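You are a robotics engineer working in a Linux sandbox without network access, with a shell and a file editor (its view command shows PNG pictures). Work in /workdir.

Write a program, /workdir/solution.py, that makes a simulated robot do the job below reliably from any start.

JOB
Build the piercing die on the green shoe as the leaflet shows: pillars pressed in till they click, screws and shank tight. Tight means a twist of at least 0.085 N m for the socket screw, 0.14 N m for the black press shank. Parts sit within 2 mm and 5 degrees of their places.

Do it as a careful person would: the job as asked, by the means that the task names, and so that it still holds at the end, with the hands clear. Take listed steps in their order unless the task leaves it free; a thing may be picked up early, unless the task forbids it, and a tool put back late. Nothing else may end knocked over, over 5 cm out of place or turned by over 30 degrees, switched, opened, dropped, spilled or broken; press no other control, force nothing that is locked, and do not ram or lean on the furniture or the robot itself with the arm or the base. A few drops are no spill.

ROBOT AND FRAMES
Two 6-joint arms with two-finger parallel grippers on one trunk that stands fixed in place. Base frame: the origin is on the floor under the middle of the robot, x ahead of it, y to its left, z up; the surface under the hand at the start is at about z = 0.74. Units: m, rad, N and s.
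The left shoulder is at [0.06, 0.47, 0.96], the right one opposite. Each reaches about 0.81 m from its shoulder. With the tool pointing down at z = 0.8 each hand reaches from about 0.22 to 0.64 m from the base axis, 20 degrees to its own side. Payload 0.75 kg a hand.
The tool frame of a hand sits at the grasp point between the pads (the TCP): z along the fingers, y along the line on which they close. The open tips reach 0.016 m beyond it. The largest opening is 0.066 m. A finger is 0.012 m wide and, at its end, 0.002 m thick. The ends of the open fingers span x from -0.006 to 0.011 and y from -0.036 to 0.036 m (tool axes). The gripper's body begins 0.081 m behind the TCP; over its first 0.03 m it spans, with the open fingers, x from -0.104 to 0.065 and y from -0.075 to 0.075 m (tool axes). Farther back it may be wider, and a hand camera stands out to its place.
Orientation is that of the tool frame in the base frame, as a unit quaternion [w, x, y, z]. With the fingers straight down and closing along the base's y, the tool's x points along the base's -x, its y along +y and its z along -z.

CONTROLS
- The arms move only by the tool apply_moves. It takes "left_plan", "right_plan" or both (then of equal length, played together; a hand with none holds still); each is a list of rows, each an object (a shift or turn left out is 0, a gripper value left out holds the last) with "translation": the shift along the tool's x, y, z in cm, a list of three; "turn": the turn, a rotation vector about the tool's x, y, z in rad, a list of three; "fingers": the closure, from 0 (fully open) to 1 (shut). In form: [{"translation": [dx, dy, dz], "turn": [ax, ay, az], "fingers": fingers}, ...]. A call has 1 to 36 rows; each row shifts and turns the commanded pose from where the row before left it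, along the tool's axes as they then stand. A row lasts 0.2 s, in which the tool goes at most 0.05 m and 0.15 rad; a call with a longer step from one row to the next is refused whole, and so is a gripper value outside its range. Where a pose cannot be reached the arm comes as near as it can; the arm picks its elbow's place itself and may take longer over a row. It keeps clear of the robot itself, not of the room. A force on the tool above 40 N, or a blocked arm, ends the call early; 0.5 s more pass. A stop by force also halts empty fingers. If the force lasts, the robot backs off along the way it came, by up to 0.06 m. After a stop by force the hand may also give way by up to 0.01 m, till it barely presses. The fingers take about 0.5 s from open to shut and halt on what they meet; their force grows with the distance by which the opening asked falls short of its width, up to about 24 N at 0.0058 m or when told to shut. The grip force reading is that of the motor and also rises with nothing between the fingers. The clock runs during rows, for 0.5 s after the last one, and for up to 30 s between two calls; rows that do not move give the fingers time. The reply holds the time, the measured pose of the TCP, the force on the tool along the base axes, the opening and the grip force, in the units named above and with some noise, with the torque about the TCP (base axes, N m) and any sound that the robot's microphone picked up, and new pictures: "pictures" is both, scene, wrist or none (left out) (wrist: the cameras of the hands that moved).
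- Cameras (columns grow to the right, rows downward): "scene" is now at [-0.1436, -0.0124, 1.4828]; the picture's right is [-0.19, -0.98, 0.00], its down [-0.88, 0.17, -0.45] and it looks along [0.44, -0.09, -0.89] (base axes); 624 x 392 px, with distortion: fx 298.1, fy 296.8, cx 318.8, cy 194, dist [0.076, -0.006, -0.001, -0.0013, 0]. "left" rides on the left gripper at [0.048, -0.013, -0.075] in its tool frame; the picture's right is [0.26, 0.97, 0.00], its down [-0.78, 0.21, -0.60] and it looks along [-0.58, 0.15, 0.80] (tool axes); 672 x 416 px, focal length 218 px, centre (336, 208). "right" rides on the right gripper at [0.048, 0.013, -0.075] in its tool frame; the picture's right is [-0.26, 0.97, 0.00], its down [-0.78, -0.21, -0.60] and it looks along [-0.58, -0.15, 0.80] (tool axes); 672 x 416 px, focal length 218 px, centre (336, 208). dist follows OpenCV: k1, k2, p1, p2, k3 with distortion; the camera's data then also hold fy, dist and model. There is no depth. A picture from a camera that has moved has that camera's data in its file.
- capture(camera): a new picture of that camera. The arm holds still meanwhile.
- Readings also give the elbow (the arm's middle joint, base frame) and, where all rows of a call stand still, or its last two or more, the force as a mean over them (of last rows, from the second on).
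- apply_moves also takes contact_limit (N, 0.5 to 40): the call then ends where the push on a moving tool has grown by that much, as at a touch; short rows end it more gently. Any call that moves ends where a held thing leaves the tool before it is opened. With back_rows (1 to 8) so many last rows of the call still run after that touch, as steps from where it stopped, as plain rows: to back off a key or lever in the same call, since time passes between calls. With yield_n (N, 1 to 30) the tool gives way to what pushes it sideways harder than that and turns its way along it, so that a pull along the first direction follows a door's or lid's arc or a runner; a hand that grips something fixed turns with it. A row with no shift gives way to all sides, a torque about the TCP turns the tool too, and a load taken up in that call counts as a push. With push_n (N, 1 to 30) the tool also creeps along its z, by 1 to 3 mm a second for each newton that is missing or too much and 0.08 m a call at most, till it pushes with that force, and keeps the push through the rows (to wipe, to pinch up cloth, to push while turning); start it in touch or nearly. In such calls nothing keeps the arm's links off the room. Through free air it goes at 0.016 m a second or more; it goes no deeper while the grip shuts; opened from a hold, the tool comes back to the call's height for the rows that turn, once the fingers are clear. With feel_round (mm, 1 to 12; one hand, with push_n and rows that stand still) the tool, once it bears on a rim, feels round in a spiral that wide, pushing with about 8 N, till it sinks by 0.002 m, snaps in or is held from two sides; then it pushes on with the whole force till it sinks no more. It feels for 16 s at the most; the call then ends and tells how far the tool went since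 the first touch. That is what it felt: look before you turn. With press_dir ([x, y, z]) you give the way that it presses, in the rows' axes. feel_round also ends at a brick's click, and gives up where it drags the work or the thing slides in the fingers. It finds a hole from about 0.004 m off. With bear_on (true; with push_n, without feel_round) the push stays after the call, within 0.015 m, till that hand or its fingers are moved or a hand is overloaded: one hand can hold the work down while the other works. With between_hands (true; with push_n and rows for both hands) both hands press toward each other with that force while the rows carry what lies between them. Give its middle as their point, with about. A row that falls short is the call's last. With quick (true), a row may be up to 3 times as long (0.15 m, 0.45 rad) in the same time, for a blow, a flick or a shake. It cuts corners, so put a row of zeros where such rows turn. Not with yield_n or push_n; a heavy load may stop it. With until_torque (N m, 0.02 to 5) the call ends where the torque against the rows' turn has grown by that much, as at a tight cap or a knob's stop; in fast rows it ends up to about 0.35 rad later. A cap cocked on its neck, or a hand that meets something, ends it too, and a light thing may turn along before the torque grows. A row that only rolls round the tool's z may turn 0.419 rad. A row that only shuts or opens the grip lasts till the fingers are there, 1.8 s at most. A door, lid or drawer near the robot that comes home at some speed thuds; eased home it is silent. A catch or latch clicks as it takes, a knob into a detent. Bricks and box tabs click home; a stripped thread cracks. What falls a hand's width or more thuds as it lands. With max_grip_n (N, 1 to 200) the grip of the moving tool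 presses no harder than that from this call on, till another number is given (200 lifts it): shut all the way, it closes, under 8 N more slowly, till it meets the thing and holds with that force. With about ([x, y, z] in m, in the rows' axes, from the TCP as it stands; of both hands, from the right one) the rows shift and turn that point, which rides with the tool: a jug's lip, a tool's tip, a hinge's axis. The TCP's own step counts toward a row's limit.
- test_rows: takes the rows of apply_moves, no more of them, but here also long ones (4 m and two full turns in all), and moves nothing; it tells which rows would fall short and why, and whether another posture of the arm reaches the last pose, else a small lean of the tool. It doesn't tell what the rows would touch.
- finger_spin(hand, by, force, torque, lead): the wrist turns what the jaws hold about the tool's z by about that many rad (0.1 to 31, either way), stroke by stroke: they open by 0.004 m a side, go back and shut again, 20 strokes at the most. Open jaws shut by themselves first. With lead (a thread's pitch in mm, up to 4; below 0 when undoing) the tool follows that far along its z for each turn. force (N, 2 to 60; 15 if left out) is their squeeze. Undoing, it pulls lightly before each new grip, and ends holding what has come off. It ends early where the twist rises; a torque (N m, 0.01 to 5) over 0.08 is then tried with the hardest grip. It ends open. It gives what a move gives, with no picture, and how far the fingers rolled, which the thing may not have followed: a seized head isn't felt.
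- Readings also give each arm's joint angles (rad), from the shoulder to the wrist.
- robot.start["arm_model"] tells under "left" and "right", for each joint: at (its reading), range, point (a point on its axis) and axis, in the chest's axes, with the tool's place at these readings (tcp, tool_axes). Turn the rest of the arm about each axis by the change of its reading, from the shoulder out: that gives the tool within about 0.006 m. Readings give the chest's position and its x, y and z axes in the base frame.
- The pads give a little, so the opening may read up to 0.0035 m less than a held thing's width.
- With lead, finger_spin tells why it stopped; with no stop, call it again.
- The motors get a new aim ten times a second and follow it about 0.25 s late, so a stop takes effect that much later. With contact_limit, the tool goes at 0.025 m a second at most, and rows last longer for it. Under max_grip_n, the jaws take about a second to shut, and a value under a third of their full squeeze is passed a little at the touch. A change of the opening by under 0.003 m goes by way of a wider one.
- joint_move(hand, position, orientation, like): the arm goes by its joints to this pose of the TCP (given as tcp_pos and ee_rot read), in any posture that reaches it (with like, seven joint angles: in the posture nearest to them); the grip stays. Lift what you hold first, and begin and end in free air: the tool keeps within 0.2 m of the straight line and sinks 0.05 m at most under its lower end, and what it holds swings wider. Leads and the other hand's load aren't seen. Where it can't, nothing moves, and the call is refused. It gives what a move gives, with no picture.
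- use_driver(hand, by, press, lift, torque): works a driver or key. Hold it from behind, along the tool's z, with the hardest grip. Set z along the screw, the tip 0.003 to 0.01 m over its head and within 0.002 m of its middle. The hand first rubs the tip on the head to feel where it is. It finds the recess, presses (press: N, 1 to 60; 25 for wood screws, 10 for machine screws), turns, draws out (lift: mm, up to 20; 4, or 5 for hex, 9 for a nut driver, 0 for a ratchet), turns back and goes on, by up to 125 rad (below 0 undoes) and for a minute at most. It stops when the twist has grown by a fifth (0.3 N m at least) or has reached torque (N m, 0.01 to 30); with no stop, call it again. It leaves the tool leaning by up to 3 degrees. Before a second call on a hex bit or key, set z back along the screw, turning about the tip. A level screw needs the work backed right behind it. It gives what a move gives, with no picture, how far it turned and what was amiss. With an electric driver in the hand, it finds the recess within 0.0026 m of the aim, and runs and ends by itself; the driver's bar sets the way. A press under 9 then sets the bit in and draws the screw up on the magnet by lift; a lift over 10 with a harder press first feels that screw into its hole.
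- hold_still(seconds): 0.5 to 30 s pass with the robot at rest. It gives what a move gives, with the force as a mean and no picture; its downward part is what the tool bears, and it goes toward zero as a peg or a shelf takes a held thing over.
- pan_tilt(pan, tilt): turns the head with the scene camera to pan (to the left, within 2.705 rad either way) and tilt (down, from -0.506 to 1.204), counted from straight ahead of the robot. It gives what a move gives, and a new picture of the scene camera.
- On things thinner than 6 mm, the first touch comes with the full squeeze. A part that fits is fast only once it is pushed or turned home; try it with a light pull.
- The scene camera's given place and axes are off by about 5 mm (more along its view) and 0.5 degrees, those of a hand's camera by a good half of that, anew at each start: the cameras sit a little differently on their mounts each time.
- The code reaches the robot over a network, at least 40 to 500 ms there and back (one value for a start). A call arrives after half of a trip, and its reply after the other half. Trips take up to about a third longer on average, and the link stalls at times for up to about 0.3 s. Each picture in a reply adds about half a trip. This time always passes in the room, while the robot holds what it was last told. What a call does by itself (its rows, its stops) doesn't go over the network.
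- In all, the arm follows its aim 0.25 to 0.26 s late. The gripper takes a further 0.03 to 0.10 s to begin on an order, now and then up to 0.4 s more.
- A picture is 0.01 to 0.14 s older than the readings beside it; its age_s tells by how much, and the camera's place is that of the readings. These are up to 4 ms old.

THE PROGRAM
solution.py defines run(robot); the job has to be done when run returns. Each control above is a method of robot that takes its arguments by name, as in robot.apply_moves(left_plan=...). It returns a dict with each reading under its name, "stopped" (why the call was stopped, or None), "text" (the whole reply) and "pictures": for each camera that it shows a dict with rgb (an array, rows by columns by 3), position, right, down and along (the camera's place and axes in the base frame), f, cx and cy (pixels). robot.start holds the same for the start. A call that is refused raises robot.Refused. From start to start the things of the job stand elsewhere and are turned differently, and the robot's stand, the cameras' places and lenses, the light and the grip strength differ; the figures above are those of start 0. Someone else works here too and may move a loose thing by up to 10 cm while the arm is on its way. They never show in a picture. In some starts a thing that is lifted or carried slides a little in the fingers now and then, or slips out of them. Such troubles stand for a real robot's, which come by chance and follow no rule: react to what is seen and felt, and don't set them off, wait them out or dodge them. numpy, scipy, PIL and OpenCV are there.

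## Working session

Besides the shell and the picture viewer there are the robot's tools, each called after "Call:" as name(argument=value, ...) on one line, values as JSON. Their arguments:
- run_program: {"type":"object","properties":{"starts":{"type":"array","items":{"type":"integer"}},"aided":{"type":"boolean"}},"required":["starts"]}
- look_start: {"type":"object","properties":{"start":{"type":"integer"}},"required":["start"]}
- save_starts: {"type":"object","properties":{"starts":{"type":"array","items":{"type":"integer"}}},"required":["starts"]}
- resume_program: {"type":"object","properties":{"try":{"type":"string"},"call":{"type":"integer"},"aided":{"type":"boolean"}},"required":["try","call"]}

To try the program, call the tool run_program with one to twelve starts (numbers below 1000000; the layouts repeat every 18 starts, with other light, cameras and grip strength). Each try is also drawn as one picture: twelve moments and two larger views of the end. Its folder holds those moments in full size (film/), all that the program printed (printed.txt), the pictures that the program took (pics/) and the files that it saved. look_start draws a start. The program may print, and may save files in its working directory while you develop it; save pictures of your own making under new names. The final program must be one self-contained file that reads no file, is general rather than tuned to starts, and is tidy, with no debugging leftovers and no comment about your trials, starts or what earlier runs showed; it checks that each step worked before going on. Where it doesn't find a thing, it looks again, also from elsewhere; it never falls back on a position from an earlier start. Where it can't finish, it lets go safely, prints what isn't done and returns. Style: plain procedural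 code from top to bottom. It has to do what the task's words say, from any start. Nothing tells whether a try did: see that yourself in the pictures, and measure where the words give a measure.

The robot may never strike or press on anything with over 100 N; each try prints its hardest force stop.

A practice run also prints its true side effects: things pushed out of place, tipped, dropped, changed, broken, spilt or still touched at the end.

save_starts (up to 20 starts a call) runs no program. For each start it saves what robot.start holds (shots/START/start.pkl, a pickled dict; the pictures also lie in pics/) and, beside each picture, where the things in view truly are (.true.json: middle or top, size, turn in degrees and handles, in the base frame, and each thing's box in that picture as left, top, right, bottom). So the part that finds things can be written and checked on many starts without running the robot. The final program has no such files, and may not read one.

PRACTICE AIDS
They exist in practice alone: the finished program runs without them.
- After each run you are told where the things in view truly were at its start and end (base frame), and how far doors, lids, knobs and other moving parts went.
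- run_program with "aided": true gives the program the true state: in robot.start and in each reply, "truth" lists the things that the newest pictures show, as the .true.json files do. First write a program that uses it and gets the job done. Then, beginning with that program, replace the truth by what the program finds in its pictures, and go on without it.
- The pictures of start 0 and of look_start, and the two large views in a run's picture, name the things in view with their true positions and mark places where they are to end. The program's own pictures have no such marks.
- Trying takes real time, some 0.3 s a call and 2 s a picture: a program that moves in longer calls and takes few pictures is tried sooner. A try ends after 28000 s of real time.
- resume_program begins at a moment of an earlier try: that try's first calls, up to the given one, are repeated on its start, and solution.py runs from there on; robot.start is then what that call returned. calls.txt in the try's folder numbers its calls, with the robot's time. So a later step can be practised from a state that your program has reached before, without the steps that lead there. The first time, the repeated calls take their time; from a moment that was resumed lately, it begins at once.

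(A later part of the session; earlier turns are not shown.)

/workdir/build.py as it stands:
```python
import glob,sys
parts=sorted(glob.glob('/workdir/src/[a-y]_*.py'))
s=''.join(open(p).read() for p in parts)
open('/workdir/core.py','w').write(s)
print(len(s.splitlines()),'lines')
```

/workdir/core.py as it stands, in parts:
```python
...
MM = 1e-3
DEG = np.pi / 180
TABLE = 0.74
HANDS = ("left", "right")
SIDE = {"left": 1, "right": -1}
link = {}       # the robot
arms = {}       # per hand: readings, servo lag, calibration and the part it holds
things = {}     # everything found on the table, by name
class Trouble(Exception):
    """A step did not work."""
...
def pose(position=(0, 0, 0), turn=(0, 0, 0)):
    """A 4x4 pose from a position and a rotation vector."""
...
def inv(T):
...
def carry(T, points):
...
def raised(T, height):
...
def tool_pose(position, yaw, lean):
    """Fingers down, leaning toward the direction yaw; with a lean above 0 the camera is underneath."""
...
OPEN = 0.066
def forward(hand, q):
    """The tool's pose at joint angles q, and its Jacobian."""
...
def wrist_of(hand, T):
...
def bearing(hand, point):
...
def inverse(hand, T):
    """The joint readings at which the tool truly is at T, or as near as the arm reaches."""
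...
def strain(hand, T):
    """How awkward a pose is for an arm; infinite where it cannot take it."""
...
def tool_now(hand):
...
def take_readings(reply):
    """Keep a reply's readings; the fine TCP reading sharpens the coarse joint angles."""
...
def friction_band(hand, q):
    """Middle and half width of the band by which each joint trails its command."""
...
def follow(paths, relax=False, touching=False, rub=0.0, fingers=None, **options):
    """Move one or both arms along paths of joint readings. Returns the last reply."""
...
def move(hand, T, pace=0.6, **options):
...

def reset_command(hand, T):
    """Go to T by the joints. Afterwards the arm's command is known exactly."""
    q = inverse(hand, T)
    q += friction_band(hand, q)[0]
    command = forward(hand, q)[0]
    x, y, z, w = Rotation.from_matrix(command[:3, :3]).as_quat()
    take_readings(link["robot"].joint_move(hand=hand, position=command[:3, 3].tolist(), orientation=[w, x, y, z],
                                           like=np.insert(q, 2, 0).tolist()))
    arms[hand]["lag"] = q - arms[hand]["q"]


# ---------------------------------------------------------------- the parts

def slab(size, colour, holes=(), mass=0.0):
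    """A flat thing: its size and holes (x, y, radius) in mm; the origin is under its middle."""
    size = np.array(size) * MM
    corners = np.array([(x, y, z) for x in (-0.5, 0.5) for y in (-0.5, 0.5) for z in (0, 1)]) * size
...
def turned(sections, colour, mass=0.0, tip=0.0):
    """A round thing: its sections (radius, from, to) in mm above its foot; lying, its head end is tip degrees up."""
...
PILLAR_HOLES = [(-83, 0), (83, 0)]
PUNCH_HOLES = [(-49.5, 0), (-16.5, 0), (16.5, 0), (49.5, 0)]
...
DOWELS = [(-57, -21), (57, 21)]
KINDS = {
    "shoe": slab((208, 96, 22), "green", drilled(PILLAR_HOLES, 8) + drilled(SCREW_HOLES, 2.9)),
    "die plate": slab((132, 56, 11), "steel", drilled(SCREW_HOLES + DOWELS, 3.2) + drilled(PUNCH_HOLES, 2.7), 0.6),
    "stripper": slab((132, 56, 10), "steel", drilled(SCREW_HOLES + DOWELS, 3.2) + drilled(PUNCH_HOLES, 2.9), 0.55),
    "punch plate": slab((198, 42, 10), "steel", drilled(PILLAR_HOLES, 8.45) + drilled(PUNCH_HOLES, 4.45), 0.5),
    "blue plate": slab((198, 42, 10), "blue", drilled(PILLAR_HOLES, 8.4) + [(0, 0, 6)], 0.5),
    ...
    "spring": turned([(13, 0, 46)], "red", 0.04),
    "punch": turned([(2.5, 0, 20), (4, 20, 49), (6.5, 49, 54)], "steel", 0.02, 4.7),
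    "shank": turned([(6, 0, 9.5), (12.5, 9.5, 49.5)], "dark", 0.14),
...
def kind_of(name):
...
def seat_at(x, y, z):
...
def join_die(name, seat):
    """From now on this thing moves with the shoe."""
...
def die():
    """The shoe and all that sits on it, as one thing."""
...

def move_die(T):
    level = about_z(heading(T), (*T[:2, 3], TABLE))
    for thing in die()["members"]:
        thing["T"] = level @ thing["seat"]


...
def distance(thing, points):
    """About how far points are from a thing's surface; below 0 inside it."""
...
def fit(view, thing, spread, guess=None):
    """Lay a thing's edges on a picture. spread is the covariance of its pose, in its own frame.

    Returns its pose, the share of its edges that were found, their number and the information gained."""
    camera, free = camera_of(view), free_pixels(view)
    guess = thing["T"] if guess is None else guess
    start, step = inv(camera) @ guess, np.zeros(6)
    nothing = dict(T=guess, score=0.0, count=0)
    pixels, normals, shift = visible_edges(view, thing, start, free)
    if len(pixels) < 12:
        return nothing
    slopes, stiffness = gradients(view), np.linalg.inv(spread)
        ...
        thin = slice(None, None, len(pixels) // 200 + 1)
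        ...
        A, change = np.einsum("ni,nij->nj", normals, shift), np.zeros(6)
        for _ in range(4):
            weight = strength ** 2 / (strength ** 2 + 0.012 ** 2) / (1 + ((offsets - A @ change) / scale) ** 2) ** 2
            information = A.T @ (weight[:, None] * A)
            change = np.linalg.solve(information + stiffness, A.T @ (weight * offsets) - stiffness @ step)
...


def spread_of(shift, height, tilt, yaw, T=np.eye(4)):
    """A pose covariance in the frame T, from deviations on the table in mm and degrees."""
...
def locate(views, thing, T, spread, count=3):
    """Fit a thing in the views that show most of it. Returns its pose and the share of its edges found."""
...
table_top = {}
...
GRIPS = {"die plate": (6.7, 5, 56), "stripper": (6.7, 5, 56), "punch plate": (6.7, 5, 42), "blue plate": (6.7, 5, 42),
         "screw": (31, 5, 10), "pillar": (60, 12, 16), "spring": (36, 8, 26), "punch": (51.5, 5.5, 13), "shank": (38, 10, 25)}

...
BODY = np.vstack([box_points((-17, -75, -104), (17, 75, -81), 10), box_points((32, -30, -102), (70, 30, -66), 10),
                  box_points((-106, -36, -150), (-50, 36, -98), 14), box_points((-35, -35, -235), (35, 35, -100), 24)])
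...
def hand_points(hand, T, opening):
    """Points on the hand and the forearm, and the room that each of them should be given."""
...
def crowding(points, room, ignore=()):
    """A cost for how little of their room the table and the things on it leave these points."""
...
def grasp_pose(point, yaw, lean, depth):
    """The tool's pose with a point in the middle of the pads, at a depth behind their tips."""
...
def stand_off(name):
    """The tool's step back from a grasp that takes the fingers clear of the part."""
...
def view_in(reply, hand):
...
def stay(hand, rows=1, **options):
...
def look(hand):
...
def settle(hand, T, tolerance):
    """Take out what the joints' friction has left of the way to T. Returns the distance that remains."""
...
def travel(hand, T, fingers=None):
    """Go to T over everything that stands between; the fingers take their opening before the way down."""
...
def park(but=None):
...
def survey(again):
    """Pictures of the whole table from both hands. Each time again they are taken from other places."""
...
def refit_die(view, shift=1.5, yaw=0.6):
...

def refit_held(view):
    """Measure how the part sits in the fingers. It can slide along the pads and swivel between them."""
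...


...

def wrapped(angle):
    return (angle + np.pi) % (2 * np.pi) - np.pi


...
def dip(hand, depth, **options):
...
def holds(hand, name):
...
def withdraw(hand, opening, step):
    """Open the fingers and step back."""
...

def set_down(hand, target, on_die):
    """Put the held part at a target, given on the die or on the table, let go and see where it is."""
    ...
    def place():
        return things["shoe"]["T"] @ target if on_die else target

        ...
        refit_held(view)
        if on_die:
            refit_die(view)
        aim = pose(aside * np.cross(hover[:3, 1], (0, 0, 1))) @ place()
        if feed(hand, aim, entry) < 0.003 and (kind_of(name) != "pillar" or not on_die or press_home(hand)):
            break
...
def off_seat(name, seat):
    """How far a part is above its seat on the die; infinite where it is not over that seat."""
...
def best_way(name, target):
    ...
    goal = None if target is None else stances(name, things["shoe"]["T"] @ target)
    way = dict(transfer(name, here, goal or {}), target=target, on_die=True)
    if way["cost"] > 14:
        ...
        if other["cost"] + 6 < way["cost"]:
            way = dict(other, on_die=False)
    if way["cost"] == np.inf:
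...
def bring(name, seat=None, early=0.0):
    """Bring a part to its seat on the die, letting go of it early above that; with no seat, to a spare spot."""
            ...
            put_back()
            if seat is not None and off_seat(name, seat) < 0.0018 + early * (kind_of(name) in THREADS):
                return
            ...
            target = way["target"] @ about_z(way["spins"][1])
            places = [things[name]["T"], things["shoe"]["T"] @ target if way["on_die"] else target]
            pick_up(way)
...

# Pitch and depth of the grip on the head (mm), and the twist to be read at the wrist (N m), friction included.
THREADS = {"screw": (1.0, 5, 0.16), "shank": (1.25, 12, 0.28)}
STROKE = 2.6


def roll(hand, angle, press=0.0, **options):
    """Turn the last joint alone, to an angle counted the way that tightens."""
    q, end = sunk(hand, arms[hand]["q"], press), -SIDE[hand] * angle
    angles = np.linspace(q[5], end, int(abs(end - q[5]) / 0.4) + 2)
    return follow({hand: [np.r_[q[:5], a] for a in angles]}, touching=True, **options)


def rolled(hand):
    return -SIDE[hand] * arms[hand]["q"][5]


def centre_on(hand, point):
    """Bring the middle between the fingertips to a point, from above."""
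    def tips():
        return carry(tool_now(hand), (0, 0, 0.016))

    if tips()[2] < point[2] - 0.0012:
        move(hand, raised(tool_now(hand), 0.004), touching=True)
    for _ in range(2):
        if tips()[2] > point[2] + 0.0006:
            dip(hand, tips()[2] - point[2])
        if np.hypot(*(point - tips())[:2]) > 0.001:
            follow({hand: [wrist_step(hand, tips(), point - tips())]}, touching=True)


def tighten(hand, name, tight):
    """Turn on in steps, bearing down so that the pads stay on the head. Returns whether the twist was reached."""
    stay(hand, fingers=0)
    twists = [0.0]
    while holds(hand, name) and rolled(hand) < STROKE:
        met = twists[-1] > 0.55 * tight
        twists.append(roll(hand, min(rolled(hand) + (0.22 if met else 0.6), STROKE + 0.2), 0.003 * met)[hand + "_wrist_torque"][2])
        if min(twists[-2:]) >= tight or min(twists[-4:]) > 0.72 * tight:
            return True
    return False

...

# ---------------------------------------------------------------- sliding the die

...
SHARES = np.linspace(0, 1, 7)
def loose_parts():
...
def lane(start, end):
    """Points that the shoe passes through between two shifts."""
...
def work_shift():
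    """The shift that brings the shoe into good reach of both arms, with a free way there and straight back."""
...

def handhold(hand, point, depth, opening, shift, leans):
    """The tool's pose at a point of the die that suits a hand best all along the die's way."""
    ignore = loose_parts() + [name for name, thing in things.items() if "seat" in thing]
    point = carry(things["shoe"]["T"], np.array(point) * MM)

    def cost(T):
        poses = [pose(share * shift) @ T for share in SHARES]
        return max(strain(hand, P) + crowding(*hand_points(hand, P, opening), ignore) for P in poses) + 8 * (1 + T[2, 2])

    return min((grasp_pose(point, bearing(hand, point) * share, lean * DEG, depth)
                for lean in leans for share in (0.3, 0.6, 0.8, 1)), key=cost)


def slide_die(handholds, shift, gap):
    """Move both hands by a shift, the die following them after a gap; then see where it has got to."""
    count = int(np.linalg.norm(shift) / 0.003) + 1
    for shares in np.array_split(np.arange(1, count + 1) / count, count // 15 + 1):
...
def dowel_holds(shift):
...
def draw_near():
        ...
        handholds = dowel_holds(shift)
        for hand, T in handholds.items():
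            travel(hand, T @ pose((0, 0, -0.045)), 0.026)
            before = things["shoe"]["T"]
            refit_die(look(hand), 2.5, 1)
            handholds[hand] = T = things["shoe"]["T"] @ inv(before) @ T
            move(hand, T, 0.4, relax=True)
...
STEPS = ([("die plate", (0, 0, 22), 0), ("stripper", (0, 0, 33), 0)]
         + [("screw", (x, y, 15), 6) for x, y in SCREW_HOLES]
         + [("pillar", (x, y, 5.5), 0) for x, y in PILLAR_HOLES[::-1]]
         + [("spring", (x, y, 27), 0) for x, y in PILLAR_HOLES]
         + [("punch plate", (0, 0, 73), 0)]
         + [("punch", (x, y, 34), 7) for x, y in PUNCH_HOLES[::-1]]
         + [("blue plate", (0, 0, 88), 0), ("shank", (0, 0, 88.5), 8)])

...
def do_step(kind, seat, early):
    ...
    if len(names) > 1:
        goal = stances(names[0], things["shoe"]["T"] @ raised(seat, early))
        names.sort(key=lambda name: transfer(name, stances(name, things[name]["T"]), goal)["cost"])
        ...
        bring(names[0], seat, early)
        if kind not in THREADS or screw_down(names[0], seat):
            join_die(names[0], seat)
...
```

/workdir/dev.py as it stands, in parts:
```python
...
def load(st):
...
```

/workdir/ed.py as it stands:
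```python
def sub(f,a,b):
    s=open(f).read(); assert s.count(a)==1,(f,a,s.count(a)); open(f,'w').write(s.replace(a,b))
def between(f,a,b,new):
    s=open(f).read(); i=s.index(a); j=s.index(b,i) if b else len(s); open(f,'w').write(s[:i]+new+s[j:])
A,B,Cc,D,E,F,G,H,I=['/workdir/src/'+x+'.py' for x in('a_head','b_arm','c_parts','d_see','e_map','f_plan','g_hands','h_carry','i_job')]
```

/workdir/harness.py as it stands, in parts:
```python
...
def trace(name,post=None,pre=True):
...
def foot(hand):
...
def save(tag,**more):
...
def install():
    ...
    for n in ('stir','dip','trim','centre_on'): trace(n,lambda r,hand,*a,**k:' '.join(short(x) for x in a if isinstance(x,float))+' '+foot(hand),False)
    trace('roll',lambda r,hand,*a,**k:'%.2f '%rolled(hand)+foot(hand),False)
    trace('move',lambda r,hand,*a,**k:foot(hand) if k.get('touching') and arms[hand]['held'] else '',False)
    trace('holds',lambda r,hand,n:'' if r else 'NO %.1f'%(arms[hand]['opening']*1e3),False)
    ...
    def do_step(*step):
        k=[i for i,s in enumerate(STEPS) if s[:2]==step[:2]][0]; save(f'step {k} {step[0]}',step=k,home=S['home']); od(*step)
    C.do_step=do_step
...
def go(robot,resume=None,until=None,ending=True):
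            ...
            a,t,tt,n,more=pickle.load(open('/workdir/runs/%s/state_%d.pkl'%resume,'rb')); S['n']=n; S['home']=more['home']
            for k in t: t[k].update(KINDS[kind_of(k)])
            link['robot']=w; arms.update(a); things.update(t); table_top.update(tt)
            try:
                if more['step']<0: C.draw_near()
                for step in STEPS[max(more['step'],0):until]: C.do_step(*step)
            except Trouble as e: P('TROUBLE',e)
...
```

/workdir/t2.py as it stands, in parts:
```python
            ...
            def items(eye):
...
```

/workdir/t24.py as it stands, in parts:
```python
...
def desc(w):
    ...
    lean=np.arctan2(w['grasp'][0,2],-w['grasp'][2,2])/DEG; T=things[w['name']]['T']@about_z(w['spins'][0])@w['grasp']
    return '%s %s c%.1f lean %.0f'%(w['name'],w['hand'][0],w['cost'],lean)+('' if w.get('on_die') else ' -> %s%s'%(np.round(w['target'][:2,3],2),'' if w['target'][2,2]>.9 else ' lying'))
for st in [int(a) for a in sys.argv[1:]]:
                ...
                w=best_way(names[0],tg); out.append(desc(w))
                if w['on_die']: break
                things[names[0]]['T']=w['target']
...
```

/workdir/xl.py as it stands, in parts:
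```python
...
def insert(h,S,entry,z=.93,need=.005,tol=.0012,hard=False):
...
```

```bash
cd /workdir
python - <<'E'
from ed import *
sub(Cc,'turned([(2.5, 0, 20), (4, 20, 49), (6.5, 49, 54)], "steel", 0.02, 4.7)','turned([(1.8, 0, 1), (2.5, 1, 21), (4, 21, 44), (6.3, 44, 54)], "steel", 0.02, 5)')
sub(F,'"punch": (51.5, 5.5, 13)','"punch": (51.5, 5, 12.6)')
sub(I,'''         + [("spring", (x, y, 27), 0) for x, y in PILLAR_HOLES]
         + [("punch plate", (0, 0, 73), 0)]
         + [("punch", (x, y, 34), 7) for x, y in PUNCH_HOLES[::-1]]
         + [("blue plate", (0, 0, 88), 0), ("shank", (0, 0, 88.5), 8)])''','''         + [("spring", (x, y, 26), 0) for x, y in PILLAR_HOLES]
         + [("punch plate", (0, 0, 72), 0)]
         + [("punch", (x, y, 38), 1.5) for x, y in PUNCH_HOLES[::-1]]
         + [("blue plate", (0, 0, 92), 0), ("shank", (0, 0, 92.5), 8)])''')
between(B,'def reset_command',None,'''def reset_command(hand, T):
    """Go to T by the joints, after which the arm's command is known exactly. Returns whether the robot did so."""
    q = inverse(hand, T)
    q += friction_band(hand, q)[0]
    command = forward(hand, q)[0]
    x, y, z, w = Rotation.from_matrix(command[:3, :3]).as_quat()
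    try:
        take_readings(link["robot"].joint_move(hand=hand, position=command[:3, 3].tolist(), orientation=[w, x, y, z],
                                               like=np.insert(q, 2, 0).tolist()))
    except link["robot"].Refused:
        return False
    arms[hand]["lag"] = q - arms[hand]["q"]
    return True


''')
sub(G,'''def wrapped(angle):''','''def elbow_step(hand, point, shift):
    """Joint readings that shift a point of the tool a little, without the shoulder and its wide friction band."""
    T, J = forward(hand, arms[hand]["q"] + arms[hand]["offset"])
    slide = J[:3, 2:5] + np.cross(J[3:, 2:5].T, point - T[:3, 3]).T
    step = np.linalg.solve(slide.T @ slide + 0.008 ** 2 * np.eye(3), slide.T @ shift)
    return arms[hand]["q"] + np.r_[0, 0, step, 0]


def wrapped(angle):''')
between(I,'# Pitch and depth of the grip','# ---------------------------------------------------------------- sliding','''# Pitch and depth of the grip on the head (mm), and the twist to be read at the wrist (N m), friction included.
THREADS = {"screw": (1.0, 4, 0.24), "shank": (1.25, 12, 0.28)}
STROKE = 2.6


def roll(hand, angle, **options):
    """Turn the last joint alone, to an angle counted the way that tightens."""
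    q, end = arms[hand]["q"], -SIDE[hand] * angle
    angles = np.linspace(q[5], end, int(abs(end - q[5]) / 0.4) + 2)[1:]
    return follow({hand: [np.r_[q[:5], a] for a in angles]}, touching=True, **options)


def rolled(hand):
    return -SIDE[hand] * arms[hand]["q"][5]


def centre_on(hand, point, slack):
    """Bring the middle between the fingertips to a point, or up to slack below it."""
    for _ in range(4):
        tips = carry(tool_now(hand), (0, 0, 0.016))
        shift = point - tips
        shift[2] -= np.clip(shift[2], 0, slack)
        if shift[2] < -0.0025:
            dip(hand, -shift[2] - 0.0015)
        elif np.hypot(*shift[:2]) > 0.0009 or abs(shift[2]) > 0.0005:
            follow({hand: [elbow_step(hand, tips, shift)]}, touching=True)
        else:
            break


def tighten(hand, name, tight):
    """Turn on in small steps until the twist is reached, or until the head stands fast and its corners part the pads."""
    stay(hand, fingers=0)
    twists, narrowest = [0.0], arms[hand]["opening"]
    while holds(hand, name) and rolled(hand) < STROKE:
        twists.append(roll(hand, rolled(hand) + 0.22)[hand + "_wrist_torque"][2])
        narrowest = min(narrowest, arms[hand]["opening"])
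        if min(twists[-2:]) >= tight or arms[hand]["opening"] > narrowest + 0.3 * MM and max(twists[-3:]) > 0.13:
            return True
    return False


def screw_down(name, seat, length):
    """Turn a part that stands in its thread down by the thread's length, and tighten it. Returns whether that worked."""
    thing, (pitch, depth, tight) = things[name], THREADS[kind_of(name)]
    opening, lead = (GRIPS[kind_of(name)][2] + 8) * MM, pitch * MM / (2 * np.pi)

    def tips(height):
        return carry(things["shoe"]["T"] @ seat, (0, 0, thing["size"][2] - depth * MM + max(height, 0)))

    def upright(hand, height):
        return tool_pose(tips(height + 0.016), bearing(hand, tips(0)) + STROKE, 0)

    hand = min(HANDS, key=lambda hand: np.linalg.norm(wrist_of(hand, upright(hand, 0))))
    to_go, done = length / lead, False
    park(but=hand)
    for attempt in range(3):
        travel(hand, upright(hand, max(to_go * lead, 0) + depth * MM + 0.02), opening)
        find_die(hand)
        move(hand, upright(hand, max(to_go * lead, 0) + 0.002), 0.3)
        while not done and to_go > -15:
            centre_on(hand, tips(to_go * lead), max(to_go * lead - 0.001, 0))
            start = rolled(hand)
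            if to_go > 3 and not attempt:
                roll(hand, min(STROKE, start + to_go - 1.5), fingers=0)
            else:
                done = tighten(hand, name, tight)
            if done or not holds(hand, name):
                break
            to_go -= rolled(hand) - start
            roll(hand, -STROKE, fingers=opening)
        withdraw(hand, opening, stand_off(name))
        if done or to_go <= -15:
            break
    thing["T"] = things["shoe"]["T"] @ raised(seat, max(to_go * lead, 0))
    return done


''')
sub(G,'''def refit_held(view):''','''def find_die(hand, shift=1.5, yaw=0.6):
    """Look where the die is; returns the view."""
    view = look(hand)
    refit_die(view, shift, yaw)
    return view


def refit_held(view):''')
between(I,'def handhold','def slide_die','''def handhold(hand, point, depth, opening, shift, leans):
    """The tool's pose at a point of the die that suits a hand best all along the die's way, on its own side of it."""
    ignore = loose_parts() + [name for name, thing in things.items() if "seat" in thing]
    point = carry(things["shoe"]["T"], np.array(point) * MM)

    def cost(T):
        poses = [pose(share * shift) @ T for share in SHARES]
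        aside = (SIDE[hand] * (carry(T, BODY)[:, 1] - things["shoe"]["T"][1, 3])).min()
        return (max(strain(hand, P) + crowding(*hand_points(hand, P, opening), ignore) for P in poses)
                + 8 * (1 + T[2, 2]) + 2000 * max(0.025 - aside, 0))

    return min((grasp_pose(point, bearing(hand, point) * share, lean * DEG, depth)
                for lean in leans for share in (0.3, 0.5, 0.7, 0.85, 1, 1.15)), key=cost)


''')
sub(I,'''    for _ in range(4):
        way = (home''','''    for _ in range(4):
        park()
        way = (home''')
sub(I,'''        if kind not in THREADS or screw_down(names[0], seat):''','''        if kind not in THREADS or screw_down(names[0], seat, early):''')
E
python build.py; cat > t29.py <<'E'
from dev import *
import glob
for f in sorted(glob.glob('v/found*.pkl'),key=lambda f:int(f[7:-4])):
    a,t,tt=pickle.load(open(f,'rb')); arms.update(a); things.clear(); things.update(t); table_top.update(tt)
    things['base']['T']=pose((-.006,0,TABLE))
    for n in things: things[n].update({k:v for k,v in KINDS[kind_of(n)].items()})
    home=things['shoe']['T']; shift=work_shift(); H=dowel_holds(shift); ign=loose_parts()+['shoe','dowel 1','dowel 2']
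    def rep(H,shift,o):
        P=[hand_points(h,T,o)[0] for h,T in H.items()]; gap=np.linalg.norm(P[0][:,None]-P[1][None],axis=2).min()
        return ' '.join('lean %.0f yaw %.0f s%.1f c%.1f |'%(np.arccos(-T[2,2])/DEG,np.arctan2(T[1,2],T[0,2])/DEG,max(strain(h,pose(s*shift)@T) for s in SHARES),max(crowding(*hand_points(h,pose(s*shift)@T,o),ign) for s in SHARES)) for h,T in H.items())+' gap %.0f'%(gap*1e3)
    s=rep(H,shift,.026); move_die(pose(shift)@home); sh=-shift*[1,0,0]
    print(f[7:-4],np.round(home[:2,3],2),s,' PUSH ',rep({h:handhold(h,(-80*SIDE[h],-62,12),0,0,sh,range(15,61,5)) for h in HANDS},sh,0))
E
python t29.py
```

```text
1741 lines
0 [ 0.44 -0.  ] lean 40 yaw -34 s16.5 c0.4 | lean 35 yaw 32 s8.8 c0.0 | gap 53  PUSH  lean 25 yaw -42 s5.6 c3.0 | lean 25 yaw 42 s7.5 c3.4 | gap 41
1 [0.5 0. ] lean 40 yaw -31 s12.1 c0.5 | lean 40 yaw 30 s12.6 c0.0 | gap 48  PUSH  lean 25 yaw -42 s5.7 c3.1 | lean 25 yaw 42 s7.3 c3.3 | gap 41
2 [0.5  0.05] lean 35 yaw -29 s9.9 c0.0 | lean 40 yaw 38 s11.3 c0.0 | gap 42  PUSH  lean 25 yaw -40 s10.8 c4.3 | lean 25 yaw 72 s3.4 c0.0 | gap 51
4 [ 0.5 -0.1] lean 40 yaw -35 s5.5 c0.3 | lean 30 yaw 29 s7.9 c0.0 | gap 50  PUSH  lean 25 yaw -74 s2.8 c0.0 | lean 15 yaw 27 s1.9 c1.1 | gap 56
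5 [ 0.55 -0.06] lean 40 yaw -38 s8.0 c0.3 | lean 35 yaw 30 s11.2 c0.0 | gap 53  PUSH  lean 25 yaw -72 s3.0 c0.0 | lean 15 yaw 29 s1.3 c1.6 | gap 54
6 [ 0.44 -0.05] lean 40 yaw -36 s11.8 c0.3 | lean 30 yaw 30 s6.3 c0.0 | gap 51  PUSH  lean 25 yaw -72 s4.8 c0.0 | lean 15 yaw 29 s1.7 c1.1 | gap 55
7 [0.4  0.05] lean 40 yaw -34 s21.7 c0.5 | lean 45 yaw 36 s12.9 c2.5 | gap 57  PUSH  lean 15 yaw -29 s1.1 c1.3 | lean 25 yaw 72 s3.3 c0.0 | gap 54
8 [0.55 0.1 ] lean 30 yaw -29 s8.8 c0.0 | lean 45 yaw 38 s14.8 c1.5 | gap 37  PUSH  lean 15 yaw -27 s1.9 c1.2 | lean 25 yaw 74 s2.8 c0.0 | gap 56
10 [ 0.55 -0.  ] lean 40 yaw -35 s18.2 c0.3 | lean 40 yaw 33 s16.5 c0.0 | gap 57  PUSH  lean 25 yaw -69 s5.5 c0.0 | lean 25 yaw 42 s6.2 c3.4 | gap 49
12 [0.45 0.  ] lean 40 yaw -34 s14.5 c0.5 | lean 40 yaw 32 s12.1 c0.0 | gap 54  PUSH  lean 25 yaw -69 s6.1 c0.0 | lean 25 yaw 69 s5.9 c0.0 | gap 42
13 [ 0.45 -0.  ] lean 40 yaw -34 s15.6 c0.4 | lean 40 yaw 32 s13.4 c0.0 | gap 54  PUSH  lean 25 yaw -69 s5.8 c0.0 | lean 25 yaw 42 s6.0 c3.5 | gap 49
16 [ 0.55 -0.  ] lean 40 yaw -35 s17.1 c0.3 | lean 40 yaw 33 s15.7 c0.0 | gap 57  PUSH  lean 25 yaw -69 s6.1 c0.0 | lean 25 yaw 42 s5.9 c3.3 | gap 49
```

```bash
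cd /workdir; python - <<'E'
from ed import *
between(I,'def handhold','# ---------------------------------------------------------------- the job','''def handhold(hand, point, depth, opening, shift):
    """How a hand best goes along with a point of the die, on its own side: the tool's pose for each share of the way."""
    ignore = loose_parts() + [name for name, thing in things.items() if "seat" in thing]

    def at(share, yaw, lean):
        return grasp_pose(carry(things["shoe"]["T"], np.array(point) * MM) + share * shift, yaw, lean * DEG, depth)

    def cost(T):
        aside = (SIDE[hand] * (carry(T, BODY)[:, 1] - T[1, 3])).min() + abs(point[0]) * MM
        return strain(hand, T) + crowding(*hand_points(hand, T, opening), ignore) + 8 * (1 + T[2, 2]) + 2000 * max(0.025 - aside, 0)

    def way(yaw):
        first, last = (min(range(15, 61, 5), key=lambda lean: cost(at(share, yaw, lean))) for share in (0, 1))
        return lambda share: at(share, yaw, first + share * (last - first))

    ways = [way(-SIDE[hand] * yaw * DEG) for yaw in range(20, 81, 10)]
    return min(ways, key=lambda way: max(cost(way(share)) for share in SHARES))


def slide_die(handholds, shift, gap):
    """Move both hands by a shift, the die following them after a gap; then see where it has got to."""
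    count = int(np.linalg.norm(shift) / 0.003) + 1
    for shares in np.array_split(np.arange(1, count + 1) / count, count // 15 + 1):
        paths = {hand: [inverse(hand, way(share)) for share in shares] for hand, way in handholds.items()}
        if follow(paths, touching=True)["cut"] or not gap and min(arm["opening"] for arm in arms.values()) < 0.003:
            break
    moved = np.mean([(tool_now(hand) - way(0))[:3, 3] for hand, way in handholds.items()], 0)
    move_die(pose(moved * max(1 - gap / np.linalg.norm(moved), 0)) @ things["shoe"]["T"])
    for hand in HANDS:
        withdraw(hand, 0 if gap else 0.026, pose((0, 0, -0.06)))
    views = [view_in(stay(hand, fingers=OPEN, pictures="wrist"), hand) for hand in HANDS]
    if not all([refit_die(view, 4, 2) for view in views]):
        move_die(locate(survey(0), die(), things["shoe"]["T"], spread_of(15, 0.5, 0.2, 6))[0])


def dowel_holds(shift):
    return {hand: handhold(hand, (x, y, 36), 0.005, 0.026, shift) for hand, (x, y) in zip(HANDS, DOWELS)}


def in_the_way(shift):
    """The loose parts that the shoe or the hands would come near while drawing it."""
    hands = np.vstack([hand_points(hand, way(share), 0.026)[0] for hand, way in dowel_holds(shift).items() for share in SHARES])
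    start, passed, found = lane(0, 0 * shift), lane(0, shift), []
    for name in loose_parts():
        gap = distance(things[name], passed).min()
        if gap < 0.015 or gap < min(0.03, distance(things[name], start).min() - 0.003) or distance(things[name], hands).min() < 0.012:
            found.append(name)
    return sorted(found, key=lambda name: -things[name]["size"][2])


def take_dowel(hand, way):
    travel(hand, way(0) @ pose((0, 0, -0.045)), 0.026)
    find_die(hand, 2.5, 1)
    move(hand, way(0), 0.4, relax=True)
    if settle(hand, way(0), 1.5 * MM) < 5 * MM:
        stay(hand, fingers=0)
    return 0.003 < arms[hand]["opening"] < 0.008


def draw_near():
    """Clear the shoe's lane and draw the shoe toward the robot by its two dowels."""
    shift = work_shift()
    goal = things["shoe"]["T"][:3, 3] + shift
    for _ in range(9):
        blocking = in_the_way(shift)
        if blocking:
            bring(blocking[0])
            continue
        handholds = dowel_holds(shift)
        if all([take_dowel(hand, way) for hand, way in handholds.items()]):
            slide_die(handholds, shift, 0)
        else:
            for hand in HANDS:
                withdraw(hand, 0.026, pose((0, 0, -0.06)))
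        shift = goal - things["shoe"]["T"][:3, 3]
        if np.linalg.norm(shift) < 0.015:
            return
    raise Trouble("the shoe could not be drawn near")


def push_back(home):
    """Push the die straight back to where the shoe stood, with the shut fingers against its near face."""
    for _ in range(4):
        park()
        length = (home - things["shoe"]["T"])[0, 3]
        if length < 0.025:
            break
        shift = np.array([length + 0.003, 0, 0])
        handholds = {hand: handhold(hand, (-80 * SIDE[hand], -62, 12), 0, 0, shift) for hand in HANDS}
        for hand, way in handholds.items():
            travel(hand, way(0) @ pose((0, 0, -0.03)), 0)
            move(hand, way(0), 0.4, relax=True)
            settle(hand, way(0), 2 * MM)
        slide_die(handholds, shift, 0.01)
    if np.linalg.norm((home - things["shoe"]["T"])[:3, 3]) > 0.045:
        raise Trouble("the die does not go back to its place")


''')
E
python build.py; cat > t29.py <<'E'
from dev import *
import glob
for f in sorted(glob.glob('v/found*.pkl'),key=lambda f:int(f[7:-4])):
    a,t,tt=pickle.load(open(f,'rb')); arms.update(a); things.clear(); things.update(t); table_top.update(tt)
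    things['base']['T']=pose((-.006,0,TABLE)); t0=time.process_time()
    for n in things: things[n].update({k:v for k,v in KINDS[kind_of(n)].items()})
    home=things['shoe']['T']; shift=work_shift(); H=dowel_holds(shift); ign=loose_parts()+['shoe','dowel 1','dowel 2']
    def rep(H,shift,o):
        gap=9
        for s in (0,.5,1):
            P=[hand_points(h,w(s),o)[0] for h,w in H.items()]; gap=min(gap,np.linalg.norm(P[0][:,None]-P[1][None],axis=2).min())
        return ' '.join('lean %.0f-%.0f yaw %.0f s%.1f c%.1f |'%(np.arccos(-w(0)[2,2])/DEG,np.arccos(-w(1)[2,2])/DEG,np.arctan2(w(0)[1,2],w(0)[0,2])/DEG,max(strain(h,w(s)) for s in SHARES),max(crowding(*hand_points(h,w(s),o),ign) for s in SHARES)) for h,w in H.items())+' gap %.0f'%(gap*1e3)
    s=rep(H,shift,.026); move_die(pose(shift)@home); sh=-shift*[1,0,0]
    print(f[7:-4],np.round(home[:2,3],2),s,' PUSH ',rep({h:handhold(h,(-80*SIDE[h],-62,12),0,0,sh) for h in HANDS},sh,0),'%.1f'%(time.process_time()-t0))
E
python t29.py
```

```text
1749 lines
0 [ 0.44 -0.  ] lean 40-45 yaw -80 s9.1 c0.8 | lean 40-50 yaw 80 s5.9 c0.2 | gap 84  PUSH  lean 30-30 yaw -80 s14.1 c0.0 | lean 25-30 yaw 80 s6.5 c0.0 | gap 64 3.3
1 [0.5 0. ] lean 40-45 yaw -80 s9.5 c0.8 | lean 40-50 yaw 80 s6.0 c0.4 | gap 84  PUSH  lean 30-30 yaw -80 s15.2 c0.0 | lean 25-30 yaw 80 s6.4 c0.0 | gap 64 1.7
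2 [0.5  0.05] lean 40-45 yaw -80 s6.4 c0.8 | lean 40-40 yaw 80 s5.5 c0.0 | gap 84  PUSH  lean 30-30 yaw -80 s13.9 c0.0 | lean 30-30 yaw 80 s7.9 c0.1 | gap 76 2.2
4 [ 0.5 -0.1] lean 40-40 yaw -80 s11.0 c0.0 | lean 40-50 yaw 80 s3.1 c0.0 | gap 83  PUSH  lean 30-30 yaw -80 s6.4 c0.0 | lean 45-30 yaw 80 s5.0 c1.2 | gap 76 1.7
5 [ 0.55 -0.06] lean 40-50 yaw -80 s7.0 c0.5 | lean 40-50 yaw 80 s4.3 c3.1 | gap 84  PUSH  lean 30-30 yaw -80 s6.9 c0.0 | lean 35-30 yaw 80 s14.3 c0.1 | gap 76 2.0
6 [ 0.44 -0.05] lean 40-40 yaw -80 s15.6 c0.0 | lean 40-40 yaw 80 s6.4 c0.0 | gap 83  PUSH  lean 30-30 yaw -80 s13.4 c0.0 | lean 35-30 yaw 80 s15.7 c1.2 | gap 76 1.5
7 [0.4  0.05] lean 40-50 yaw -80 s5.4 c0.0 | lean 40-40 yaw 80 s5.3 c0.0 | gap 83  PUSH  lean 30-30 yaw -80 s14.3 c0.0 | lean 30-30 yaw 80 s7.8 c0.0 | gap 76 1.4
8 [0.55 0.1 ] lean 40-50 yaw -80 s3.9 c0.0 | lean 45-45 yaw 40 s18.9 c0.8 | gap 77  PUSH  lean 40-30 yaw -80 s7.0 c0.0 | lean 30-30 yaw 80 s6.3 c0.0 | gap 76 1.3
10 [ 0.55 -0.  ] lean 40-50 yaw -80 s6.0 c0.0 | lean 40-45 yaw 70 s16.5 c0.0 | gap 79  PUSH  lean 30-30 yaw -80 s11.9 c0.0 | lean 40-30 yaw 80 s13.5 c0.3 | gap 76 1.3
12 [0.45 0.  ] lean 40-50 yaw -80 s6.2 c0.2 | lean 40-40 yaw 80 s6.0 c0.0 | gap 84  PUSH  lean 30-30 yaw -80 s12.4 c0.0 | lean 30-30 yaw 80 s12.6 c0.0 | gap 76 1.4
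13 [ 0.45 -0.  ] lean 40-50 yaw -80 s6.5 c0.0 | lean 40-40 yaw 80 s7.0 c0.0 | gap 84  PUSH  lean 30-30 yaw -80 s12.6 c0.0 | lean 25-30 yaw 80 s6.4 c0.2 | gap 64 2.3
16 [ 0.55 -0.  ] lean 40-45 yaw -80 s8.7 c0.0 | lean 40-45 yaw 70 s16.4 c0.0 | gap 79  PUSH  lean 30-30 yaw -80 s12.9 c0.0 | lean 30-30 yaw 80 s15.3 c0.0 | gap 76 2.3
```

```bash
cd /workdir; python - <<'E'
from ed import *
between(I,'    def cost(T):\n        aside','def slide_die','''    def cost(share, T):
        aside = (SIDE[hand] * (carry(T, BODY) - things["shoe"]["T"][:3, 3] - share * shift)[:, 1]).min()
        return (strain(hand, T) + crowding(*hand_points(hand, T, opening), ignore)
                + 8 * (1 + T[2, 2]) + 2000 * max(0.022 - aside, 0))

    def way(yaw):
        first, last = (min(range(15, 61, 5), key=lambda lean: cost(share, at(share, yaw, lean))) for share in (0, 1))
        return lambda share: at(share, yaw, first + share * (last - first))

    ways = [way(-SIDE[hand] * yaw * DEG) for yaw in range(20, 91, 7)]
    return min(ways, key=lambda way: max(cost(share, way(share)) for share in SHARES))


''')
s=open('harness.py').read()
s=s.replace("""            for k in t: t[k].update(KINDS[kind_of(k)])
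""","""            for k in t: t[k].update(KINDS[kind_of(k)])
            for k in t:
                for kind,seat,_ in STEPS:
                    if 'seat' in t[k] and kind==kind_of(k) and np.allclose(t[k]['seat'][:2,3],np.array(seat[:2])*MM): t[k]['seat']=seat_at(*seat)
""")
open('harness.py','w').write(s)
E
python build.py; python t29.py; cat > solution.py <<'E'
import harness
def run(robot): harness.go(robot, resume=('031_start39',445))
E
grep -n "call" runs/031_start39/calls.txt | head -3; sed -n '445,447p' runs/031_start39/calls.txt | cut -c1-100
```

```text
1750 lines
0 [ 0.44 -0.  ] lean 35-35 yaw -90 s3.6 c0.0 | lean 35-35 yaw 90 s2.4 c0.0 | gap 63  PUSH  lean 25-25 yaw -90 s3.5 c0.0 | lean 25-25 yaw 90 s4.1 c0.0 | gap 62 2.9
1 [0.5 0. ] lean 35-35 yaw -90 s3.9 c0.0 | lean 35-35 yaw 90 s2.4 c0.0 | gap 63  PUSH  lean 25-25 yaw -90 s3.8 c0.0 | lean 25-25 yaw 90 s4.0 c0.0 | gap 62 2.4
2 [0.5  0.05] lean 35-35 yaw -90 s3.5 c0.0 | lean 35-35 yaw 90 s1.5 c0.0 | gap 63  PUSH  lean 25-25 yaw -90 s4.2 c0.0 | lean 25-25 yaw 90 s2.1 c0.0 | gap 62 2.6
4 [ 0.5 -0.1] lean 35-35 yaw -90 s2.6 c0.0 | lean 35-35 yaw 90 s1.8 c0.0 | gap 63  PUSH  lean 25-25 yaw -90 s1.8 c0.0 | lean 25-25 yaw 90 s4.1 c0.0 | gap 62 2.7
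5 [ 0.55 -0.06] lean 40-35 yaw -90 s2.4 c0.0 | lean 35-35 yaw 90 s2.3 c0.0 | gap 64  PUSH  lean 25-25 yaw -90 s1.9 c0.0 | lean 25-25 yaw 90 s4.7 c0.0 | gap 62 2.4
6 [ 0.44 -0.05] lean 35-35 yaw -90 s4.0 c0.0 | lean 35-35 yaw 90 s2.5 c0.0 | gap 63  PUSH  lean 25-25 yaw -90 s3.2 c0.0 | lean 25-25 yaw 90 s5.1 c0.0 | gap 62 2.9
7 [0.4  0.05] lean 35-35 yaw -90 s3.6 c0.0 | lean 35-35 yaw 90 s1.5 c0.0 | gap 63  PUSH  lean 25-25 yaw -90 s4.3 c0.0 | lean 25-25 yaw 90 s2.1 c0.0 | gap 62 2.5
8 [0.55 0.1 ] lean 35-35 yaw -90 s3.4 c0.0 | lean 50-35 yaw 69 s4.9 c2.2 | gap 52  PUSH  lean 25-25 yaw -90 s4.8 c0.0 | lean 25-25 yaw 90 s1.8 c0.0 | gap 62 2.3
10 [ 0.55 -0.  ] lean 35-35 yaw -90 s3.2 c0.0 | lean 40-35 yaw 90 s2.3 c0.0 | gap 63  PUSH  lean 25-25 yaw -90 s3.0 c0.0 | lean 25-25 yaw 90 s3.9 c0.0 | gap 62 2.7
12 [0.45 0.  ] lean 35-35 yaw -90 s3.3 c0.0 | lean 35-35 yaw 90 s1.9 c0.0 | gap 63  PUSH  lean 25-25 yaw -90 s3.2 c0.0 | lean 25-25 yaw 90 s3.2 c0.0 | gap 62 3.3
13 [ 0.45 -0.  ] lean 35-35 yaw -90 s3.3 c0.0 | lean 35-35 yaw 90 s2.3 c0.0 | gap 63  PUSH  lean 25-25 yaw -90 s3.2 c0.0 | lean 25-25 yaw 90 s4.0 c0.2 | gap 62 3.4
16 [ 0.55 -0.  ] lean 35-35 yaw -90 s3.4 c0.0 | lean 40-35 yaw 90 s2.3 c0.0 | gap 63  PUSH  lean 25-25 yaw -90 s3.3 c0.0 | lean 25-25 yaw 90 s3.8 c0.0 | gap 62 3.0
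445 1023.6 s apply_moves
446 1050.9 s apply_moves
447 1052.1 s apply_moves
```

```bash
cd /workdir; python - <<'E'
from ed import *
between(I,'def handhold','def slide_die','''def handhold(hand, point, depth, opening, shift):
    """The tool's pose on the die at a point of it that suits a hand best along the die's way and keeps it to its side."""
    touched = loose_parts() + ["shoe", "dowel 1", "dowel 2"]
    moving = touched + [name for name, thing in things.items() if "seat" in thing]
    S = things["shoe"]["T"]

    def cost(T):
        aside = (SIDE[hand] * (carry(T, BODY) - S[:3, 3])[:, 1]).min()
        poses = [pose(share * shift) @ T for share in SHARES]
        return (max(strain(hand, P) + crowding(*hand_points(hand, P, opening), moving) for P in poses)
                + crowding(*hand_points(hand, T, opening), touched) + 8 * (1 + T[2, 2]) + 2000 * max(0.022 - aside, 0))

    return inv(S) @ min((grasp_pose(carry(S, np.array(point) * MM), -SIDE[hand] * yaw * DEG, lean * DEG, depth)
                         for yaw in range(30, 91, 10) for lean in range(20, 61, 5)), key=cost)


''')
sub(I,'''    count = int(np.linalg.norm(shift) / 0.003) + 1
''','''    count, starts = int(np.linalg.norm(shift) / 0.003) + 1, {hand: on_die(T) for hand, T in handholds.items()}
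''')
sub(I,'[inverse(hand, way(share)) for share in shares] for hand, way in handholds.items()}','[inverse(hand, pose(share * shift) @ T) for share in shares] for hand, T in starts.items()}')
sub(I,'(tool_now(hand) - way(0))[:3, 3] for hand, way in handholds.items()]','(tool_now(hand) - T)[:3, 3] for hand, T in starts.items()]')
sub(I,'''    hands = np.vstack([hand_points(hand, way(share), 0.026)[0] for hand, way in dowel_holds(shift).items() for share in SHARES])''','''    hands = np.vstack([hand_points(hand, pose(share * shift) @ on_die(T), 0.026)[0]
                       for hand, T in dowel_holds(shift).items() for share in SHARES])''')
between(I,'def take_dowel','def draw_near','''def take_dowel(hand, T):
    travel(hand, on_die(T) @ pose((0, 0, -0.045)), 0.026)
    find_die(hand, 2.5, 1)
    move(hand, on_die(T), 0.4, relax=True)
    if settle(hand, on_die(T), 1.5 * MM) < 5 * MM:
        stay(hand, fingers=0)
    return 0.003 < arms[hand]["opening"] < 0.008


''')
sub(I,'take_dowel(hand, way) for hand, way in','take_dowel(hand, T) for hand, T in')
sub(I,'''        for hand, way in handholds.items():
            travel(hand, way(0) @ pose((0, 0, -0.03)), 0)
            move(hand, way(0), 0.4, relax=True)
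            settle(hand, way(0), 2 * MM)
''','''        for hand, T in handholds.items():
            travel(hand, on_die(T) @ pose((0, 0, -0.03)), 0)
            move(hand, on_die(T), 0.4, relax=True)
            settle(hand, on_die(T), 2 * MM)
''')
sub(Cc,'''def move_die(T):''','''def on_die(T):
    """A pose given on the die, in the base frame."""
    return things["shoe"]["T"] @ T


def move_die(T):''')
import re
for f in (H,I):
    s=open(f).read()
    if f==H:
        s=s.replace('def set_down(hand, target, on_die):','def set_down(hand, target, seated):').replace('if on_die else','if seated else').replace('if on_die:','if seated:').replace('not on_die or','not seated or')
        s=s.replace('on_die=True','seated=True').replace('on_die=False','seated=False').replace('way["on_die"]','way["seated"]')
    s=s.replace('things["shoe"]["T"] @ raised(seat, early)','on_die(raised(seat, early))').replace('things["shoe"]["T"] @ target','on_die(target)').replace('things["shoe"]["T"] @ seat','on_die(seat)').replace('things["shoe"]["T"] @ raised(seat, max(to_go * lead, 0))','on_die(raised(seat, max(to_go * lead, 0)))')
    open(f,'w').write(s)
for f in ('harness.py','t24.py'):
    s=open(f).read().replace("get('on_die')","get('seated')").replace("w['on_die']","w['seated']"); open(f,'w').write(s)
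s=open('t29.py').read().replace("H=dowel_holds(shift);","H={h:(lambda s,T=on_die(T):pose(s*shift)@T) for h,T in dowel_holds(shift).items()};").replace("{h:handhold(h,(-80*SIDE[h],-62,12),0,0,sh) for h in HANDS}","{h:(lambda s,T=on_die(handhold(h,(-80*SIDE[h],-62,12),0,0,sh)):pose(s*sh)@T) for h in HANDS}").replace("sh=-shift*[1,0,0]","sh=-shift*[1,0,0]\n    for kind,seat,e in STEPS: join_die([n for n,t in things.items() if kind_of(n)==kind and 'seat' not in t][0],seat_at(*seat))")
open('t29.py','w').write(s)
E
python build.py; grep -n "on_die" core.py | cut -c1-150 | head -30; python t29.py
```

```text
1752 lines
343:def on_die(T):
1373:        return on_die(target) if seated else target
1422:    error = inv(on_die(seat)) @ things[name]["T"]
1432:    goal = None if target is None else stances(name, on_die(target))
1456:            places = [things[name]["T"], on_die(target) if way["seated"] else target]
1517:        return carry(on_die(seat), (0, 0, thing["size"][2] - depth * MM + max(height, 0)))
1543:    thing["T"] = on_die(raised(seat, max(to_go * lead, 0)))
1593:    count, starts = int(np.linalg.norm(shift) / 0.003) + 1, {hand: on_die(T) for hand, T in handholds.items()}
1613:    hands = np.vstack([hand_points(hand, pose(share * shift) @ on_die(T), 0.026)[0]
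1624:    travel(hand, on_die(T) @ pose((0, 0, -0.045)), 0.026)
1626:    move(hand, on_die(T), 0.4, relax=True)
1627:    if settle(hand, on_die(T), 1.5 * MM) < 5 * MM:
1663:            travel(hand, on_die(T) @ pose((0, 0, -0.03)), 0)
1664:            move(hand, on_die(T), 0.4, relax=True)
1665:            settle(hand, on_die(T), 2 * MM)
1712:        goal = stances(names[0], on_die(raised(seat, early)))
0 [ 0.44 -0.  ] lean 35-35 yaw -90 s3.6 c0.0 | lean 35-35 yaw 90 s2.4 c0.0 | gap 63  PUSH  lean 25-25 yaw -80 s5.6 c357.0 | lean 25-25 yaw 80 s6.5 c357.0 | gap 50 4.3
1 [0.5 0. ] lean 35-35 yaw -90 s3.9 c0.0 | lean 35-35 yaw 90 s2.4 c0.0 | gap 63  PUSH  lean 25-25 yaw -80 s6.0 c354.6 | lean 25-25 yaw 80 s6.4 c354.9 | gap 50 4.1
2 [0.5  0.05] lean 35-35 yaw -90 s3.5 c0.0 | lean 35-35 yaw 90 s1.5 c0.0 | gap 63  PUSH  lean 30-30 yaw -90 s6.0 c356.5 | lean 25-25 yaw 80 s3.0 c357.0 | gap 69 4.1
4 [ 0.5 -0.1] lean 35-35 yaw -90 s2.6 c0.0 | lean 35-35 yaw 90 s1.8 c0.0 | gap 63  PUSH  lean 25-25 yaw -80 s2.5 c357.0 | lean 40-40 yaw 90 s3.9 c242.9 | gap 97 3.3
5 [ 0.55 -0.06] lean 35-35 yaw -90 s2.4 c0.0 | lean 35-35 yaw 90 s2.3 c0.0 | gap 64  PUSH  lean 25-25 yaw -70 s3.0 c357.0 | lean 40-40 yaw 90 s5.5 c245.4 | gap 93 3.2
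6 [ 0.44 -0.05] lean 35-35 yaw -90 s4.0 c0.0 | lean 35-35 yaw 90 s2.5 c0.0 | gap 63  PUSH  lean 25-25 yaw -80 s4.5 c357.0 | lean 30-30 yaw 90 s7.2 c356.5 | gap 69 3.7
7 [0.4  0.05] lean 35-35 yaw -90 s3.6 c0.0 | lean 35-35 yaw 90 s1.5 c0.0 | gap 63  PUSH  lean 40-40 yaw -90 s5.3 c243.8 | lean 25-25 yaw 80 s3.0 c357.0 | gap 97 3.6
8 [0.55 0.1 ] lean 35-35 yaw -90 s3.4 c0.0 | lean 45-45 yaw 30 s5.8 c2.0 | gap 58  PUSH  lean 40-40 yaw -90 s4.3 c243.1 | lean 25-25 yaw 80 s2.5 c357.0 | gap 97 3.4
10 [ 0.55 -0.  ] lean 35-35 yaw -90 s3.2 c0.0 | lean 35-35 yaw 90 s2.3 c0.0 | gap 63  PUSH  lean 25-25 yaw -80 s4.7 c357.0 | lean 25-25 yaw 80 s6.3 c357.0 | gap 50 2.8
12 [0.45 0.  ] lean 35-35 yaw -90 s3.3 c0.0 | lean 35-35 yaw 90 s1.9 c0.0 | gap 63  PUSH  lean 25-25 yaw -80 s5.1 c357.0 | lean 25-25 yaw 80 s5.0 c357.0 | gap 50 3.1
13 [ 0.45 -0.  ] lean 35-35 yaw -90 s3.3 c0.0 | lean 35-35 yaw 90 s2.3 c0.0 | gap 63  PUSH  lean 25-25 yaw -80 s5.0 c357.0 | lean 25-25 yaw 80 s6.4 c357.0 | gap 50 4.9
16 [ 0.55 -0.  ] lean 35-35 yaw -90 s3.4 c0.0 | lean 35-35 yaw 90 s2.3 c0.0 | gap 63  PUSH  lean 25-25 yaw -80 s5.2 c357.0 | lean 25-25 yaw 80 s6.1 c357.0 | gap 50 4.7
```

```bash
cd /workdir; grep -l "no longer" runs/*/out.txt runs/*/printed.txt 2>/dev/null | head; python - <<'E'
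from ed import *
sub(H,'''off_seat(name, seat) < 0.0018 + early * (kind_of(name) in THREADS):''','''off_seat(name, seat) < (0.003 if "sections" in things[name] else 0.002) + early * (kind_of(name) in THREADS):''')
sub(I,'"shank": (1.25, 12, 0.28)','"shank": (2.0, 12, 0.28)')
sub(I,'while not done and to_go > -15:','while not done and to_go > -25:')
sub(I,'if done or to_go <= -15:','if done or to_go <= -25:')
s=open('harness.py').read()
s=s.replace("""    trace('roll',lambda r,hand,*a,**k:'%.2f '%rolled(hand)+foot(hand),False)
""","""    oroll=C.roll
    def roll(hand,angle,**k):
        if S.get('spy') and k.get('fingers'): k['pictures']='wrist'
        r=oroll(hand,angle,**k)
        P('roll %.2f '%rolled(hand)+foot(hand),[(x['foot_top_z'][0],x['yaw']) for x in r.get('truth',[]) if 'shank' in x['name']] if 'pictures' in k else ''); return r
    C.roll=roll
""").replace("save(f'step {k} {step[0]}',step=k,home=S['home']);","save(f'step {k} {step[0]}',step=k,home=S['home']); S['spy']=k==14;")
open('harness.py','w').write(s)
E
python build.py; cat > solution.py <<'E'
import harness
def run(robot): harness.go(robot)
E
```

```text
1752 lines
```

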